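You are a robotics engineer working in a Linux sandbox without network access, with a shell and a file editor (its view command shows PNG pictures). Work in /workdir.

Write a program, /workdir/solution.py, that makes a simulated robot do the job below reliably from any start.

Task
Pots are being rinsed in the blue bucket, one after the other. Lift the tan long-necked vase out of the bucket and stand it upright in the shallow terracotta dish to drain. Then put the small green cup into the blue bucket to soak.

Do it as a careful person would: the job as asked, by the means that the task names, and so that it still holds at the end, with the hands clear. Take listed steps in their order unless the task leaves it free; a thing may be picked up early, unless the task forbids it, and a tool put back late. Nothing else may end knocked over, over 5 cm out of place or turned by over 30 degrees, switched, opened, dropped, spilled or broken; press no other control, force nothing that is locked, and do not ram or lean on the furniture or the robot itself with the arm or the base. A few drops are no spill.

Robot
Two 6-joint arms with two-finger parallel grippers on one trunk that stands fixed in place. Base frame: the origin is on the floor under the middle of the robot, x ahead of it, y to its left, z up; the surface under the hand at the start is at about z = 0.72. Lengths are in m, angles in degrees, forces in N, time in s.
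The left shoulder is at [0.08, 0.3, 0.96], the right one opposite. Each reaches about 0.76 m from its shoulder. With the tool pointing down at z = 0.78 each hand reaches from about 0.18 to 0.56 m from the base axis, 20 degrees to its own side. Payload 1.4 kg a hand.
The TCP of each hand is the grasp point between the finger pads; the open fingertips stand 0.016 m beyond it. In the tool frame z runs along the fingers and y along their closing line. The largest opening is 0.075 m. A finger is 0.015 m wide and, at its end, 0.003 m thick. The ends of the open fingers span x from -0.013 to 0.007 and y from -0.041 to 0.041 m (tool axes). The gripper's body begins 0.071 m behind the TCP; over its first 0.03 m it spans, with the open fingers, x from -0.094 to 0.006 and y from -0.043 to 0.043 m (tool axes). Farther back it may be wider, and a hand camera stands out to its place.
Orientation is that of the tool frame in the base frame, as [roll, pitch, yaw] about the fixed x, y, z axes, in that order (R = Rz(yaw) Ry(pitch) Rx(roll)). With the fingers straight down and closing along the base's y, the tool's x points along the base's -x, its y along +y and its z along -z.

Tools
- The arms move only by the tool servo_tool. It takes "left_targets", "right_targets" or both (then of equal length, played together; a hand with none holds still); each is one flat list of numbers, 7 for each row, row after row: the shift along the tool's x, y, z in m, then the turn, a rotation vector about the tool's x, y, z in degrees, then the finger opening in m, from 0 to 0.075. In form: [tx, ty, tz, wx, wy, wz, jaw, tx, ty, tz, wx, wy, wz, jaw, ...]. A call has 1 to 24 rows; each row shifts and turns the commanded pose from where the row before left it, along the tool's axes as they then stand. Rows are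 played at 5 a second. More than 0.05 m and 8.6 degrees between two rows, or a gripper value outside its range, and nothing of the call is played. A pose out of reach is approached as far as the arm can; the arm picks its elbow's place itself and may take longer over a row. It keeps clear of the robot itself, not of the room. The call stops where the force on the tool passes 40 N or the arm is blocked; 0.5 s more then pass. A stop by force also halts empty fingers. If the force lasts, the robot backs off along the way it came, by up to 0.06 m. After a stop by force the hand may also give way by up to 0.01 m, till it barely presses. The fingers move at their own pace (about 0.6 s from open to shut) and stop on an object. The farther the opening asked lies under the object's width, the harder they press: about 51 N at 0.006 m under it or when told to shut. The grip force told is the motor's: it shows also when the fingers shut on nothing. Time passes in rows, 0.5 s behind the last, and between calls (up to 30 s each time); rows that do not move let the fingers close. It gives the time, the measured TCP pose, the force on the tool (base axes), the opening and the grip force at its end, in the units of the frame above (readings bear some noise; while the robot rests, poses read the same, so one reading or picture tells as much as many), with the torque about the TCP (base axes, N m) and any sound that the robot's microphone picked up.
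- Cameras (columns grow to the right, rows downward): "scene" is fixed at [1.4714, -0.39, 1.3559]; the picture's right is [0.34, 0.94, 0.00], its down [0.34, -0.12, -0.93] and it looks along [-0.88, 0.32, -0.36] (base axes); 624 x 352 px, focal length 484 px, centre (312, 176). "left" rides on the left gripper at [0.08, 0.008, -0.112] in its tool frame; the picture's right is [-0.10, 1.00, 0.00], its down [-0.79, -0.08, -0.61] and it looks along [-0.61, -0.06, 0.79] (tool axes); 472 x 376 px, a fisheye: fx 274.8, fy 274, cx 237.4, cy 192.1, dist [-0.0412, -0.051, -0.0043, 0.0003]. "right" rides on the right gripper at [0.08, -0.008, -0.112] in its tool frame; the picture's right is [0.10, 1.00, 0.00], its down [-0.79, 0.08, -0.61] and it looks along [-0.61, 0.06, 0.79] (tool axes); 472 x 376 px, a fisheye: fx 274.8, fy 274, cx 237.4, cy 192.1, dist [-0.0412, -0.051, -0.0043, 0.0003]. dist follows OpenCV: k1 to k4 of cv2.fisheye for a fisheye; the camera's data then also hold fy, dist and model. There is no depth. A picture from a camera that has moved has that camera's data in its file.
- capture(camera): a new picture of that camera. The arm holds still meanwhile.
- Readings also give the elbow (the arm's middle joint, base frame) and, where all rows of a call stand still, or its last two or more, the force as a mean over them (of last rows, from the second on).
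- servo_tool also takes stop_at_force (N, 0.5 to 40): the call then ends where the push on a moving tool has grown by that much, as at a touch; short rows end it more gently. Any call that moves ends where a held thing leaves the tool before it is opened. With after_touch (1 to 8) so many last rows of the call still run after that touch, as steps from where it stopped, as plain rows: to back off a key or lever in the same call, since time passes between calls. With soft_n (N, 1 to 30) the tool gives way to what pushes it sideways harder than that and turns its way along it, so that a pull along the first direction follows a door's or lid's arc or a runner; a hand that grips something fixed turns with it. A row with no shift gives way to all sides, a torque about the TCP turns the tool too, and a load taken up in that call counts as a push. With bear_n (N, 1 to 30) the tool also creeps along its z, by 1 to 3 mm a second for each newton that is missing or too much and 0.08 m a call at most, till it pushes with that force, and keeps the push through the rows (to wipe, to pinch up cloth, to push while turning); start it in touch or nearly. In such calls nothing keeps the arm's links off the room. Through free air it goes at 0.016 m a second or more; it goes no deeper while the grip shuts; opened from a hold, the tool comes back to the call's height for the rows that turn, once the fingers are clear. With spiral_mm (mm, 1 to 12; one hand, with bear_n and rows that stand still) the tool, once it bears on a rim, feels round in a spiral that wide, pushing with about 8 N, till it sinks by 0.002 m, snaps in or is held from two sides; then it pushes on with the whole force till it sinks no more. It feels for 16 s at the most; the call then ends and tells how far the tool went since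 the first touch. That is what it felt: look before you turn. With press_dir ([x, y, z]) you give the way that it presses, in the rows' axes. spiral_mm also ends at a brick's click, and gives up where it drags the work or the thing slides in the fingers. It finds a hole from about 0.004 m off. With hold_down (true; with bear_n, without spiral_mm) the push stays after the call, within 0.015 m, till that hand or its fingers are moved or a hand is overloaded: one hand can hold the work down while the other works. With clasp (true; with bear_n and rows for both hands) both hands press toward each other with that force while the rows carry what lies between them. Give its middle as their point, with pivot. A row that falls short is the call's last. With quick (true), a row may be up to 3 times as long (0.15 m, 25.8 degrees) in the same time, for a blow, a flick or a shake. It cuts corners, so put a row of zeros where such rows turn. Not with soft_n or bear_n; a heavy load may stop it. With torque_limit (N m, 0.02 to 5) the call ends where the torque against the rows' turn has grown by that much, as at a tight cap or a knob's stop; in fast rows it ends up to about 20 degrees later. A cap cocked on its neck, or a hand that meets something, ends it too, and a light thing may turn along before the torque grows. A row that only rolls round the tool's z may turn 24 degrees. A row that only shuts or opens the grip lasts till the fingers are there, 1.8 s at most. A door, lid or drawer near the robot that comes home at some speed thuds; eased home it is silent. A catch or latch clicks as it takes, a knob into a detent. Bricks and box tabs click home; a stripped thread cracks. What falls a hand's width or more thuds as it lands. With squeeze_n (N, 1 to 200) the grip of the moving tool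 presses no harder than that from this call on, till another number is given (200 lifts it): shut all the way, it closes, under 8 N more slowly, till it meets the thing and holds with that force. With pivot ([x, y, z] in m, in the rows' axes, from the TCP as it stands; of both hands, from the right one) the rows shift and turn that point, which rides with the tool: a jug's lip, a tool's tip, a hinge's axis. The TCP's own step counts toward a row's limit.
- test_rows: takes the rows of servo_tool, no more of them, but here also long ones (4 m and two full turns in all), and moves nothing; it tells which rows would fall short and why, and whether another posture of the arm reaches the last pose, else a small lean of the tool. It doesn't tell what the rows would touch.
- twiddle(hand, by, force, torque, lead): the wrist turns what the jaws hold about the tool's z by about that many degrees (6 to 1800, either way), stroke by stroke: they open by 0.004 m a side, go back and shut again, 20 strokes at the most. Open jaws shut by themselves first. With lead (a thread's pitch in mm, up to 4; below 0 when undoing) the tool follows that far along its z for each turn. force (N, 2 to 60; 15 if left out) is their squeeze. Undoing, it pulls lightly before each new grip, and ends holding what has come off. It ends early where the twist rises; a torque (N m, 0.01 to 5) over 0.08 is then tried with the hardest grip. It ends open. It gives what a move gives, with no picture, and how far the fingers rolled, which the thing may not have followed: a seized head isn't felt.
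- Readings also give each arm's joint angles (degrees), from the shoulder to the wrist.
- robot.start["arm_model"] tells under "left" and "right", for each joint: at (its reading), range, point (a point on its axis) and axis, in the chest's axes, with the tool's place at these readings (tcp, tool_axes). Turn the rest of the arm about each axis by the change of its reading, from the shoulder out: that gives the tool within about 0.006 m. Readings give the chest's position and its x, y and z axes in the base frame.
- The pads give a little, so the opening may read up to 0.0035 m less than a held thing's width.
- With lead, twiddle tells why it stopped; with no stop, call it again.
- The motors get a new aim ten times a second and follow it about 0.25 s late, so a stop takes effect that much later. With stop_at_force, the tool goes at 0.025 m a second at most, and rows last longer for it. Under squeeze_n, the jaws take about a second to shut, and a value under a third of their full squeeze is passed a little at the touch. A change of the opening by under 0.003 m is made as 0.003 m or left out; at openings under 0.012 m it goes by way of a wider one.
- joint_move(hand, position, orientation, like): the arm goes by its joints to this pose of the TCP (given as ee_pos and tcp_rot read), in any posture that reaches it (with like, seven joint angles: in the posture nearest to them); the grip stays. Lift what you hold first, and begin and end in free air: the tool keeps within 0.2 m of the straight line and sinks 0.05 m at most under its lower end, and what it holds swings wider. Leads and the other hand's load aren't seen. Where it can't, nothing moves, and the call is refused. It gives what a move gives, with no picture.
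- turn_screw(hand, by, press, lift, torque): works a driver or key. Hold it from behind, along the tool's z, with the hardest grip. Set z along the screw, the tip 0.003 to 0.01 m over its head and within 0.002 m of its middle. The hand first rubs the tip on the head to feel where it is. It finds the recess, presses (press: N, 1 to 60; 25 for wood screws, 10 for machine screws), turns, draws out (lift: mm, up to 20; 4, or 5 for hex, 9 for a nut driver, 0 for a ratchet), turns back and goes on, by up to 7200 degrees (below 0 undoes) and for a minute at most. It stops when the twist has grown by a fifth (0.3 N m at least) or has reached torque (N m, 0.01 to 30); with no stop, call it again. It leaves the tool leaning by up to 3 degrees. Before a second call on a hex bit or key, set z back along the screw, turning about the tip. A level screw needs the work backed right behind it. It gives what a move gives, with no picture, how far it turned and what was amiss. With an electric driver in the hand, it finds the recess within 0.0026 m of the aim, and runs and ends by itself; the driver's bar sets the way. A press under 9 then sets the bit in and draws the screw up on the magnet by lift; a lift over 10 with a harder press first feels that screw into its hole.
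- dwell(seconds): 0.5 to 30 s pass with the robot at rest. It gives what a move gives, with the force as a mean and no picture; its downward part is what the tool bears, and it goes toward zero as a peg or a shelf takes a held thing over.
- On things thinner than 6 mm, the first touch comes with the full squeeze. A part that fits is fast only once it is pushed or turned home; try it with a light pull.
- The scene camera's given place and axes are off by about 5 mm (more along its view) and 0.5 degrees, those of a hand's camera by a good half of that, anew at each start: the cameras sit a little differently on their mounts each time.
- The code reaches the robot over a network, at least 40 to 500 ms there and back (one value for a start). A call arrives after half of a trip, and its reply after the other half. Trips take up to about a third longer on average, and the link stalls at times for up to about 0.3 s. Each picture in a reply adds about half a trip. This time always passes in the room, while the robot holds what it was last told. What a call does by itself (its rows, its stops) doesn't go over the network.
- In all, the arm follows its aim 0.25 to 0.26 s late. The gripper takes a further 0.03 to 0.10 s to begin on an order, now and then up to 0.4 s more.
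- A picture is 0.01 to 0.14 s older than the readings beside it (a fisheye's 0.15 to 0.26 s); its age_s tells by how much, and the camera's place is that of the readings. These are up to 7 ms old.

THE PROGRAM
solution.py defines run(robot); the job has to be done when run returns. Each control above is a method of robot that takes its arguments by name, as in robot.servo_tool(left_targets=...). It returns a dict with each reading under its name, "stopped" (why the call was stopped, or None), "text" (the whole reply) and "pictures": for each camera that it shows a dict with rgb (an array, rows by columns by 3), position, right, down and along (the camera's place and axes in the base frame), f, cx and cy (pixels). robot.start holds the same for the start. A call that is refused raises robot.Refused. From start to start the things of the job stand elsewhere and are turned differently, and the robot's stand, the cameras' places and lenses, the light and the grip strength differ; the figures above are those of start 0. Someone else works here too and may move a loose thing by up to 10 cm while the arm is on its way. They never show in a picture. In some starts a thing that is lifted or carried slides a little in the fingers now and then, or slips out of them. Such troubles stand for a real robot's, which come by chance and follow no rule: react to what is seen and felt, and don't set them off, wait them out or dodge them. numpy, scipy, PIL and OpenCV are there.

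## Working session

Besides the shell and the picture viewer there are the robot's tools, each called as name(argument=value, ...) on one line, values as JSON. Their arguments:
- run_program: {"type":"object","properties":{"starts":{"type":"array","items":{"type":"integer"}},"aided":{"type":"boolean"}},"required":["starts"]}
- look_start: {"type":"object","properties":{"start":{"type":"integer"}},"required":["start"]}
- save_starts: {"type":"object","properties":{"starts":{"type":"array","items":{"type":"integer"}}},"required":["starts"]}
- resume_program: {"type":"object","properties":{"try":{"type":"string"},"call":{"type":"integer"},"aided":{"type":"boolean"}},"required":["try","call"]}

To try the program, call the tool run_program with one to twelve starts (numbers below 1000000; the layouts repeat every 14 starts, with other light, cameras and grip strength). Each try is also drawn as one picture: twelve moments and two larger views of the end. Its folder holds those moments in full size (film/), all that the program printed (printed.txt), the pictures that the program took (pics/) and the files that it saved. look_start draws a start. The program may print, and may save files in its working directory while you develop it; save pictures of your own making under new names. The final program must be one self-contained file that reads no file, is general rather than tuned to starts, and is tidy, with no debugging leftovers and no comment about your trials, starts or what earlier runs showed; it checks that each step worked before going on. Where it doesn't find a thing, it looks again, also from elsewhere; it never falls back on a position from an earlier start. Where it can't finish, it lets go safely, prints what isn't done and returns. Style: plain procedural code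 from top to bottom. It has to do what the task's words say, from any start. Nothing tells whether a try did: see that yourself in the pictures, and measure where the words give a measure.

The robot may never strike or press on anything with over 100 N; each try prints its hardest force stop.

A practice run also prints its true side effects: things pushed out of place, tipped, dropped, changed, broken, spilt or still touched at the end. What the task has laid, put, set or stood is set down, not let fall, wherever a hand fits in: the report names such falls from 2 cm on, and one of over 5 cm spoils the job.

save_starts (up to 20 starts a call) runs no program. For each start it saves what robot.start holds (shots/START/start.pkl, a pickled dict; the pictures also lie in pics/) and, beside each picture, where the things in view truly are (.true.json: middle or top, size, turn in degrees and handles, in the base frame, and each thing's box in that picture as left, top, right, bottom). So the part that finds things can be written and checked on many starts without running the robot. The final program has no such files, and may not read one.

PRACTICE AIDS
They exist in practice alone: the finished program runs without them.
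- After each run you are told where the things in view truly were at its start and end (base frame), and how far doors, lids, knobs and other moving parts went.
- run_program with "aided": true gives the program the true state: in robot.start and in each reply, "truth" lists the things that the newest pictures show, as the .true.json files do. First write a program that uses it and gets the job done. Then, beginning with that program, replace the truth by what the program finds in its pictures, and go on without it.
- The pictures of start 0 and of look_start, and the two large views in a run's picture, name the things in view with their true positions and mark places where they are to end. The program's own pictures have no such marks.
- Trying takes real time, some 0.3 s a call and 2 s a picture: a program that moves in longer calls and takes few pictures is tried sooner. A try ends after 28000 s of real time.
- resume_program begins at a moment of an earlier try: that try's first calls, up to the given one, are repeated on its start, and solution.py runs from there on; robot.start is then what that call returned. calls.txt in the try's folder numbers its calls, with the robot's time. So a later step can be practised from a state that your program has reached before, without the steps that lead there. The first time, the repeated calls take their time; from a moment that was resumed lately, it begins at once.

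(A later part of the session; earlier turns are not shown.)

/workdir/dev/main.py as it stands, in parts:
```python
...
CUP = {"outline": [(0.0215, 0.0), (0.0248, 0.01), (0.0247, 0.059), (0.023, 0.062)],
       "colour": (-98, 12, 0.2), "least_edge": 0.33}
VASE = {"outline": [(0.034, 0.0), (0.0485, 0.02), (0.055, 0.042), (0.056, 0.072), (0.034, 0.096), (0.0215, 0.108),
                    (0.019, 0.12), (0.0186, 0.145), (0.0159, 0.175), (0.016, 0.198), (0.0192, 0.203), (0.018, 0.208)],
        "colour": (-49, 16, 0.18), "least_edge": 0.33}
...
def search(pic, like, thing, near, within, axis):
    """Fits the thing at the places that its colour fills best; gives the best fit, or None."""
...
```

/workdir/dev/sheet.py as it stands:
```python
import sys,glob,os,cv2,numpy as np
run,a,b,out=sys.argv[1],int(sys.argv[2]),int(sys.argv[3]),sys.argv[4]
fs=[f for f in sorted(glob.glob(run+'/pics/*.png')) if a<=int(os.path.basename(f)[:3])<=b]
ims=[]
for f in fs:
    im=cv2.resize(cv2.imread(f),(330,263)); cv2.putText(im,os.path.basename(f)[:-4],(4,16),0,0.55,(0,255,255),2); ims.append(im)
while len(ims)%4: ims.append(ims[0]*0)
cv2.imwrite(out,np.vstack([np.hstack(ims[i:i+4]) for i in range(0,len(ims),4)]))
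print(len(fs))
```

View /workdir/runs/064_start106/film.png

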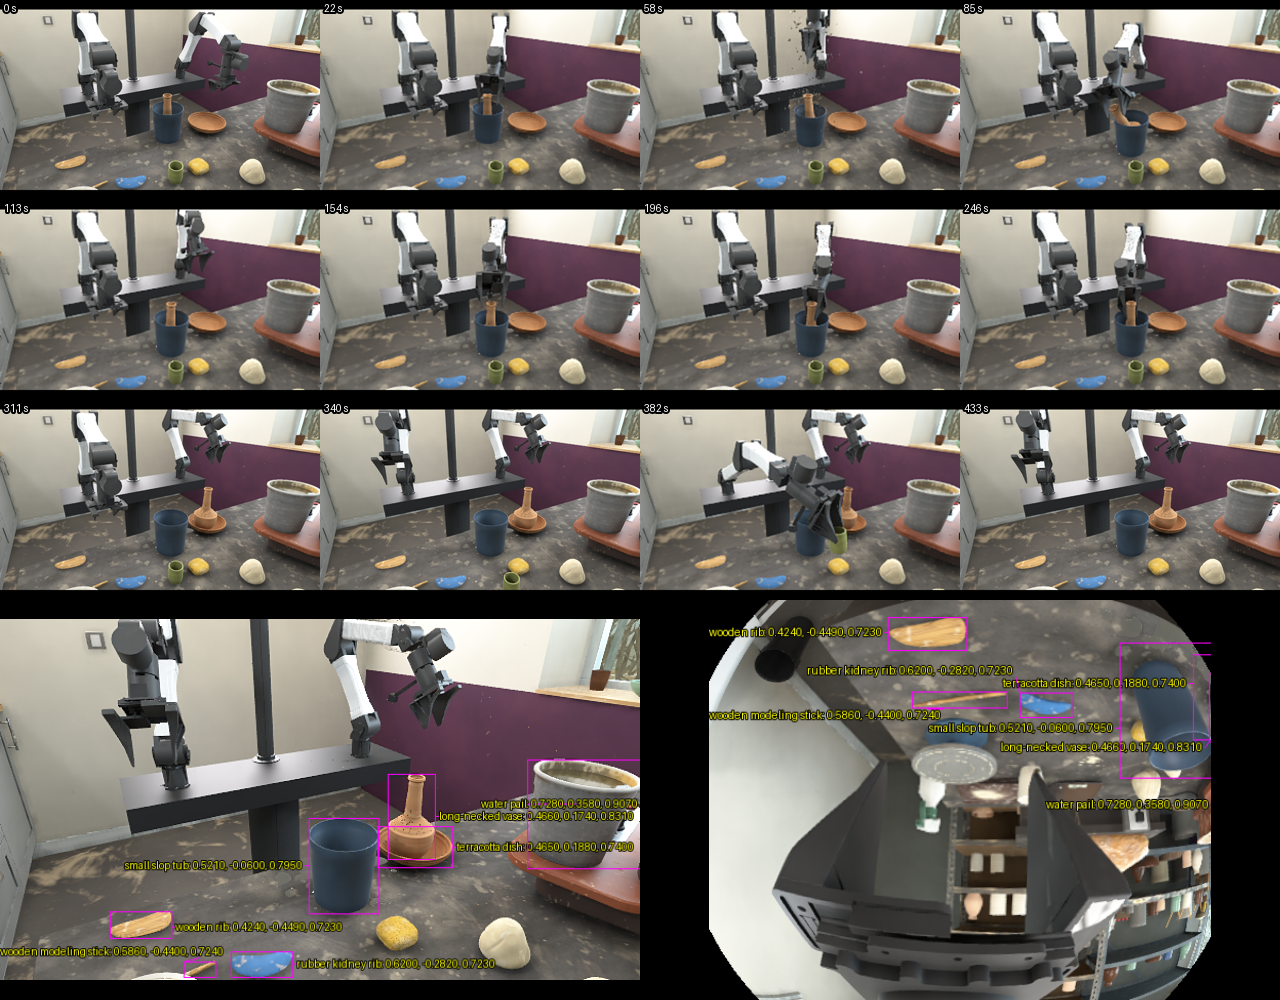

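```bash
cd /workdir && python dev/sheet.py runs/064_start106 15 73 /tmp/s106.png && for s in 101 102 104 108 110; do echo $s; ls runs/064_start$s/pics/*.png | xargs -n1 basename | sed 's/.png//; s/_left/L/; s/_right/R/; s/_scene/S/' | tr '\n' ' '; echo; done
```

```text
17
101
000L 000R 000S 001S 002S 006L 007S 009L 012L 015L 019L 038L 048S 049S 053L 054S 056L 059L 062L 066L 084L 087L 089L 091L 094L 096L 098L 101L 103L 108L 109S 112L 113S 135L 137S 138S 141R 145R 147R 150R 155R 161R 163R 165R 167R 169R 172R 174R 176R 178R 180R 183R 185R 214R 
102
000L 000R 000S 001S 002S 006L 007S 009L 012L 016L 018L 040L 052S 053S 056L 057S 060L 064L 068L 072L 094L 096L 101S 102S 105L 106S 108L 110L 114L 117S 118S 120L 121S 124L 128L 131L 134L 151L 153L 155L 157L 160L 162L 164L 166L 170L 171S 174L 175S 195L 197S 198S 201R 204R 208R 210R 219R 236S 237S 239R 242R 244R 246R 249R 259R 261R 264R 266R 268R 270R 272R 274R 278R 282R 284R 310R 
104
000L 000R 000S 001S 002S 006L 007S 009L 012L 015L 018L 037L 040L 042L 047S 048S 052L 053S 055L 058L 061L 065L 082L 084L 087L 089L 091L 094L 096L 098L 101L 103L 109L 110S 112L 113S 132L 135S 136S 139R 144R 146R 152S 153S 155R 158R 161R 164R 172R 177S 178S 181R 185R 188R 191R 200R 202R 204R 206R 208R 210R 213R 215R 218R 220R 223R 250R 
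108
000L 000R 000S 001S 002S 004L 005S 007L 010L 013L 017L 035L 037L 040L 042L 044L 047L 049L 051L 057L 058S 060L 061S 082L 085S 086S 089R 093R 095R 102S 103S 105R 109R 111R 115R 124R 126R 132S 133S 137R 141R 144R 146R 156R 159R 161R 163R 165R 167R 169R 176R 178R 181R 204R 
110
000L 000R 000S 001S 002S 006L 007S 009L 012L 015L 019L 037L 039L 042L 044L 046L 049L 051L 053L 056L 058L 062L 063S 066L 067S 089L 091S 092S 095R 099R 101R 108S 109S 111R 116R 118R 124R 134R 137R 139R 141R 143R 145R 148R 152R 156R 158R 181R 
```

View /tmp/s106.png

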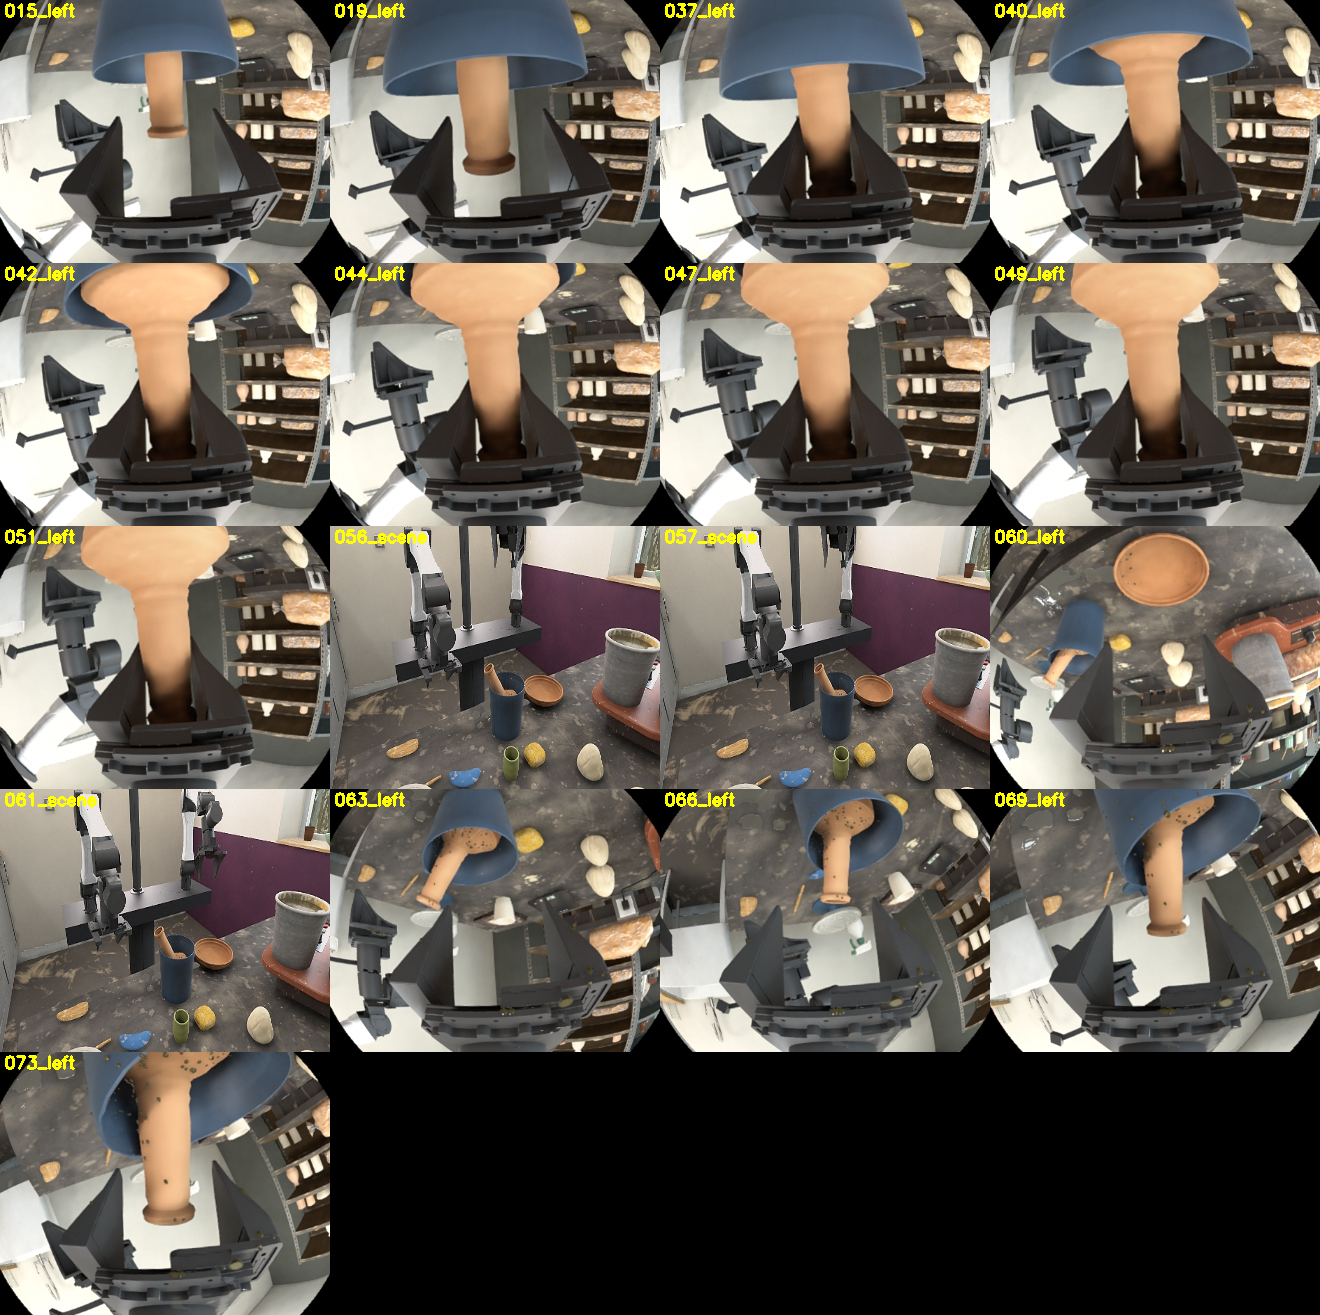

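```bash
cd /workdir && python - <<'E'
import glob,cv2,numpy as np,os
ims=[]
for s in range(99,111):
    f=sorted(glob.glob(f'runs/064_start{s}/pics/*_right.png'))[-1]
    im=cv2.resize(cv2.imread(f),(330,263)); cv2.putText(im,f'{s} '+os.path.basename(f)[:-4],(4,16),0,0.55,(0,255,255),2); ims.append(im)
cv2.imwrite('/tmp/ends.png',np.vstack([np.hstack(ims[i:i+4]) for i in range(0,12,4)]))
sel=[(101,['019_left','038_left','048_scene','056_left']),(102,['040_left','052_scene','094_left','096_left']),(102,['101_scene','114_left','219_right','236_scene']),(104,['040_left','042_left','047_scene','055_left']),(104,['164_right','172_right','177_scene','181_right']),(108,['115_right','124_right','126_right','132_scene'])]
rows=[]
for s,ns in sel:
    r=[]
    for n in ns:
        im=cv2.resize(cv2.imread(f'runs/064_start{s}/pics/{n}.png'),(300,220)); cv2.putText(im,f'{s} {n}',(4,16),0,0.55,(0,255,255),2); r.append(im)
    rows.append(np.hstack(r))
cv2.imwrite('/tmp/long.png',np.vstack(rows))
E
```

```text
(no output)
```

View /tmp/ends.png

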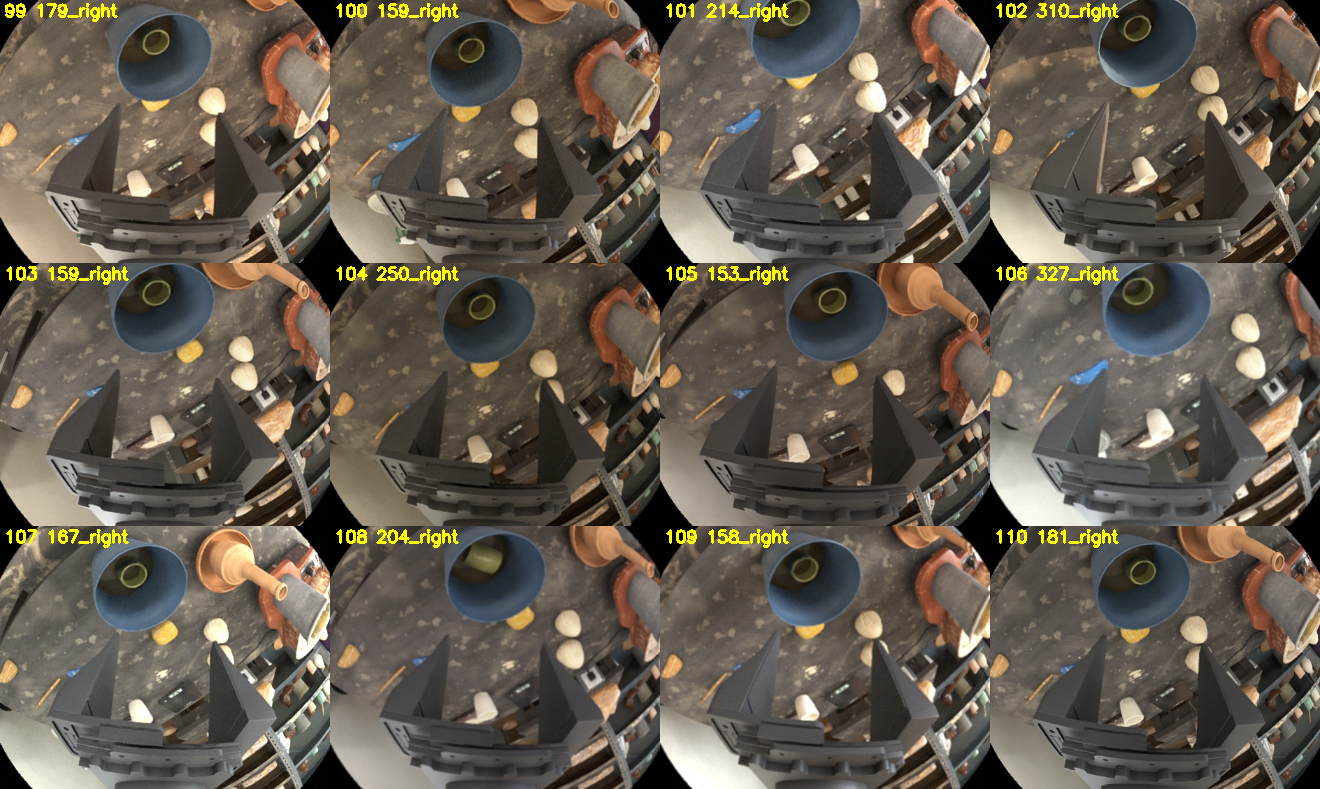

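View /tmp/long.png

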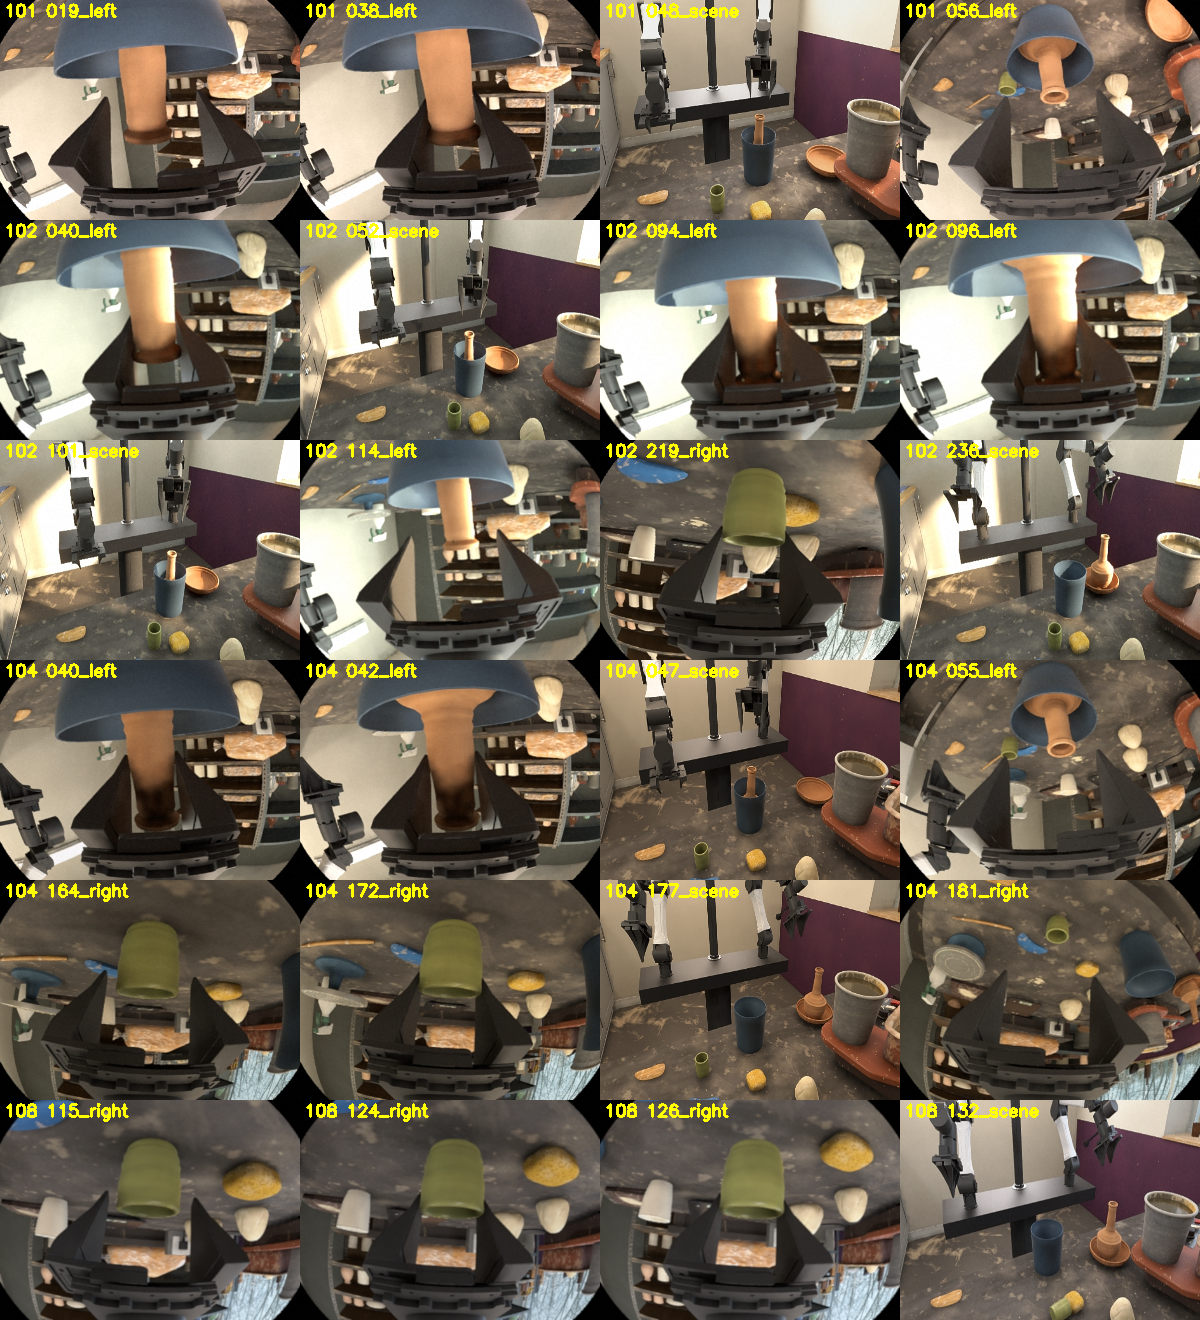

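```bash
cd /workdir && cat dev/wrap.py | head -60; ls runs | tail -n 70 | tr '\n' ' '; echo; grep -h "watch_cup" runs/055_start75/printed.txt | head -20
```

```text
# ======== development logging (not part of the final program) ========
import pickle as _pk, sys as _sys, traceback as _tb
_LOG=[]; _OUT=[]; _CUR={'pic':None,'T':{}}
_N={'long-necked vase':'vase','small slop tub':'tub','terracotta dish':'dish','green cup':'cup'}
def _chain():
    f=_sys._getframe(2); n=[]
    while f and f.f_code.co_name!='run':
        if not f.f_code.co_name.startswith(('_','<')) and f.f_code.co_name not in ('play','command','move','g','drain_vase','soak_cup','hand_picture','scene_picture','sound','look'): n.append(f.f_code.co_name)
        f=f.f_back
    return '/'.join(n[::-1])
def _tr(r):
    s=''
    for t in r.get('truth') or []:
        n=_N.get(t['name'])
        if n:
            v=(tuple(t['centre']),t['tilt'],t['foot_top_z'][0])
            if _CUR['T'].get(n)!=v: s+=' %s(%.3f %.3f z%.3f t%d)'%(n,*v[0][:2],v[2],v[1])
            _CUR['T'][n]=v
    return s
class _Proxy:
    def __init__(s,r): s.r=r; s.start=r.start; s.Refused=r.Refused; s.n=0; _OUT.append('start'+_tr(r.start))
    def servo_tool(s,**k):
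        r=s.r.servo_tool(**k); s.n+=1
        h='left' if 'left_targets' in k else 'right'
        arm=_sys._getframe(1).f_locals.get('arm')
        p=np.array(r[h+'_ee_pos']); b=(arm['aim'][0]-p)*1000 if arm else p*0
        ex=[l for l in r['text'].split('\n') if ':' not in l or not l.startswith(('left','right','t:','chest'))]
        _OUT.append('%3d %5.1f %-44s %s %.3f %.3f %.3f lag %3.0f %3.0f %3.0f o%.4f Fz%.0f%s%s%s'%(s.n,r['t'],_chain(),h[0],*p,*b,r[h+'_opening'],r[h+'_wrist_force'][2],_tr(r),' STOP '+str(r['stopped']) if r['stopped'] else '',' TEXT '+str(ex) if ex else ''))
        return r
    def capture(s,**k):
        r=s.r.capture(**k); s.n+=1; _CUR['n']=s.n; _CUR['cam']=k['camera']
        _OUT.append('%3d       %-44s capture %s%s'%(s.n,_chain(),k['camera'],_tr(r)))
        return r
    def __getattr__(s,a):
        def f(**k):
            r=getattr(s.r,a)(**k); s.n+=1; _OUT.append('%3d %s %s'%(s.n,a,r['text'][:300] if a=='test_rows' else '')); return r
        return f
def _name(thing):
    return next((k for k,v in globals().items() if v is thing and k.isupper()),'?')
def _wrap(fn):
    def g(pic,thing,*a,**k):
        top=not _CUR.get('in'); _CUR['in']=True
        try: r=fn(pic,thing,*a,**k)
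        finally:
            if top: _CUR['in']=False
        if top:
            n=_name(thing); t=_CUR['T'].get({'BUCKET':'tub','NECK':'vase','BELLY':'vase'}.get(n,n.lower()))
            H=thing['outline'][-1][1]
            if r: _OUT.append('            %s %s: %s err %s ax %s e%.2f f%.2f d%.1f'%(fn.__name__,n,r['foot'].round(3),((r['foot']+r['axis']*H/2-t[0])*1000).round() if t else '',np.degrees(r['axis'][:2]).round(1) if r['axis'][2]>0.7 else 'LYING'+str(r['axis'].round(2)),r['edge'],r['fill'],r['doubt']*1000))
            else: _OUT.append('            %s %s: NONE'%(fn.__name__,n))
            _LOG.append(dict(n=_CUR.get('n'),cam=_CUR.get('cam'),fn=fn.__name__,thing=n,args=(a,k),res=r,truth=dict(_CUR['T']),chain=_chain(),
                pic={x:(y.astype(np.uint8) if x in('rgb','usable') else y) for x,y in pic.items() if x!='chroma'},white=_CUR.get('white')))
        return r
    return g
find=_wrap(find)
_fc=find_cup
def _find_cup(pic,thing): return _fc(pic)
_find_cup.__name__='find_cup'
048_start67 049_start67 050_start46 050_start67 051_start46 051_start63 051_start67 052_start46 052_start63 052_start67 053_start55 053_start65 053_start70 054_start70 055_start75 055_start76 055_start77 055_start78 055_start79 055_start80 055_start81 055_start82 055_start83 055_start84 055_start85 055_start86 056_start87 056_start88 056_start89 056_start90 056_start91 056_start92 056_start93 056_start94 056_start95 056_start96 056_start97 056_start98 057_start87 057_start88 057_start90 058_start90 059_start90 060_start90 061_start90 062_start90 063_start85 063_start87 063_start88 063_start89 063_start90 063_start91 063_start92 063_start93 063_start94 063_start95 063_start97 063_start98 064_start100 064_start101 064_start102 064_start103 064_start104 064_start105 064_start106 064_start107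 064_start108 064_start109 064_start110 064_start99 
```

```bash
cd /workdir && sed -n 60,120p dev/wrap.py; cat dev/tr; cat dev/sm; ls runs/055_start75
```

```text
_find_cup.__name__='find_cup'
_fcw=_wrap(_find_cup)
def find_cup(pic): return _fcw(pic,CUP)
def _ret(fn):
    def _g(*a,**k):
        r=fn(*a,**k)
        _OUT.append('         => %s %s'%(fn.__name__,np.round(r,3) if isinstance(r,(np.ndarray,float)) else (r['foot'].round(3),r['axis'].round(2)) if isinstance(r,dict) else r))
        return r
    return _g
for _n in ('close_in','grip','lift','lower','stand_vase','vase_in_dish','cup_in_bucket','enter_bucket','locate','drain_vase','soak_cup','level_by','find_neck_in','find_vase'):
    if _n in globals(): globals()[_n]=_ret(globals()[_n])
_wg=watch_cup; _wv=watch_vase; _bf=best_fit
def best_fit(fits):
    fits=list(fits); r=_bf(fits); _CUR['fits']=fits; _CUR['best']=r
    return r
def watch_vase(arm):
    h=arm['hang'].copy(); _wv(arm)
    _OUT.append('            grip VASE len %.4f %s'%(held_length(arm),'NOFIT?' if (h==arm['hang']).all() else ''))
def watch_cup(arm):
    thing=CUP; pic=_wg(arm); b=_CUR['best']; f,a=held_pose(arm)
    _OUT.append('            grip %s len %.4f ax %s %s'%(_name(thing),held_length(arm),np.degrees(a[:2]).round(1),'e%.2f f%.2f d%.1f'%(b['edge'],b['fill'],b['doubt']*1000) if b else 'NOFIT '+str([(round(x['edge'],2),round(x['fill'],2)) for x in _CUR['fits'] if x])))
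    return pic
_prep=prepare
def prepare(raw,white):
    _CUR['white']=white
    return _prep(raw,white)
_run=run
def run(robot):
    try: _run(_Proxy(robot))
    except Exception:
        _OUT.append(_tb.format_exc()); print(_tb.format_exc()[-600:])
    open('trace.txt','w').write('\n'.join(_OUT)+'\n'); _pk.dump(_LOG,open('log.pkl','wb'))
#!/bin/sh
sed 's/  */ /g' /workdir/runs/$1/trace.txt | grep -v -E "capture (left|right|scene)$" | cut -c1-${2:-140}
#!/bin/sh
for d in /workdir/runs/$1*; do echo "== $(basename $d)"; grep -E "=> (grip|lift|lower|stand_vase|close_in|cup_in|vase_in|enter)|grip VASE|STOP" $d/trace.txt | sed 's/  */ /g; s/grip VASE len 0\.//; s/=> //; s/\[.*\]/ok/; s/NOFIT//; s/.*STOP/STOP/' | cut -c1-60| tr '\n' ';' | sed 's/; */;/g; s/ ;/;/g' | cut -c1-${2:-900}; echo; done
calls.txt
film
film.png
log.pkl
pics
printed.txt
solution.py
trace.txt
```

```bash
cd /workdir && python - <<'E'
import glob,re
nv=nc=0
for f in sorted(glob.glob('runs/*/trace.txt')):
    if int(f[5:8])<40 or int(f[5:8])>=63: continue
    seqs=[];cur=None
    for l in open(f):
        if '=> grip True' in l: cur={'k':None,'v':[],'end':''}; seqs.append(cur)
        m=re.search(r'grip (VASE|CUP) len ([\d.]+)',l)
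        if cur is not None and m: cur['k']=m[1]; cur['v'].append(round(float(m[2])*1000))
        if cur is not None and 'STOP' in l and ('left' in l or 'leav' in l or 'slip' in l): cur['end']='LOST'
        if cur is not None and '=> lift False' in l: cur['end']+=' liftFalse'
    for s in seqs:
        nv+=s['k']=='VASE'; nc+=s['k']=='CUP'
        if s['end'] or (s['v'] and max(s['v'])-min(s['v'])>7): print(f[5:-10],s['k'],s['v'],s['end'])
print(nv,nc)
E
```

```text
047_start63 VASE [204]  liftFalse
047_start63 VASE [156, 156] LOST liftFalse
047_start63 VASE [156, 156, 158, 160, 158, 158, 158, 156, 168] 
047_start63 None [] LOST liftFalse
047_start63 None [] LOST liftFalse
047_start65 VASE [156, 156, 155, 155, 155, 166, 166, 166, 170, 170] 
047_start69 VASE [153, 154, 154, 154] LOST liftFalse
047_start69 VASE [153, 154, 153, 162, 162, 164, 164, 164, 164, 165, 166] 
047_start73 VASE [154, 154] LOST liftFalse
047_start73 CUP [54] LOST liftFalse
055_start82 VASE [154, 154, 146, 150, 150, 150, 158, 154, 156, 158] 
057_start88 VASE [153, 192]  liftFalse
36 32
```

```bash
cd /workdir && md5sum solution.py runs/064_start110/solution.py && grep -nE "open\(|pickle|truth|import " solution.py; for s in 99 100 103 105 106 107 109; do echo $s; ls runs/064_start$s/pics/*.png | xargs -n1 basename | sed 's/.png//; s/_left/L/; s/_right/R/; s/_scene/S/' | tr '\n' ' '; echo; done
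```

```text
490d0ff156e0c30ed3094d73d8d2d6a9  solution.py
490d0ff156e0c30ed3094d73d8d2d6a9  runs/064_start110/solution.py
2:import cv2
3:import numpy as np
4:from scipy.ndimage import maximum_filter
5:from scipy.spatial.transform import Rotation
99
000L 000R 000S 001S 002S 006L 007S 009L 012L 015L 021L 024L 046L 048L 050L 053L 055L 058L 060L 063L 068L 069S 071L 072S 094L 097S 098S 101R 105R 107R 111R 122R 124R 126R 128R 131R 133R 135R 137R 140R 143R 145R 148R 179R 
100
000L 000R 000S 001S 002S 006L 007S 009L 012L 015L 019L 037L 040L 042L 045L 047L 049L 052L 054L 058L 059S 061L 062S 084L 086S 087S 090R 094R 096R 100R 111R 113R 115R 117R 120R 122R 124R 128R 131R 133R 159R 
103
000L 000R 000S 001S 002S 006L 007S 009L 012L 015L 018L 020L 040L 042L 044L 047L 049L 051L 054L 056L 060L 061S 064L 065S 086L 088S 089S 092R 096R 098R 101R 111R 114R 116R 118R 120R 123R 125R 127R 130R 132R 159R 
105
000L 000R 000S 001S 002S 006L 007S 009L 012L 015L 019L 036L 038L 040L 043L 045L 047L 050L 052L 056L 057S 059L 060S 081L 084S 085S 088R 092R 094R 097R 108R 110R 112R 114R 117R 119R 121R 125R 127R 129R 153R 
106
000L 000R 000S 001S 002S 006L 007S 009L 012L 015L 019L 037L 040L 042L 044L 047L 049L 051L 056S 057S 060L 061S 063L 066L 069L 073L 085S 086S 089L 090S 093L 096L 099L 102L 125S 126S 129L 130S 132L 134L 138L 141L 160L 165S 166S 169L 170S 172L 175L 179L 182L 184L 200L 203L 205L 207L 209L 211L 213L 215L 219L 220S 222L 223S 241L 243S 244S 247R 250R 256R 261S 262S 264R 267R 270R 272R 281R 283R 285R 287R 289R 291R 294R 296R 299R 302R 304R 327R 
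107
000L 000R 000S 001S 002S 006L 007S 009L 012L 015L 019L 038L 041L 043L 045L 048L 050L 052L 055L 057L 061L 062S 064L 065S 086L 089S 090S 093R 097R 099R 102R 112R 115R 117R 119R 121R 124R 126R 128R 136R 138R 141R 167R 
109
000L 000R 000S 001S 002S 004L 005S 007L 010L 013L 017L 036L 038L 041L 043L 045L 048L 050L 052L 057L 058S 060L 061S 082L 085S 086S 090R 094R 096R 100R 109R 112R 114R 116R 118R 121R 123R 126R 129R 131R 158R 
```

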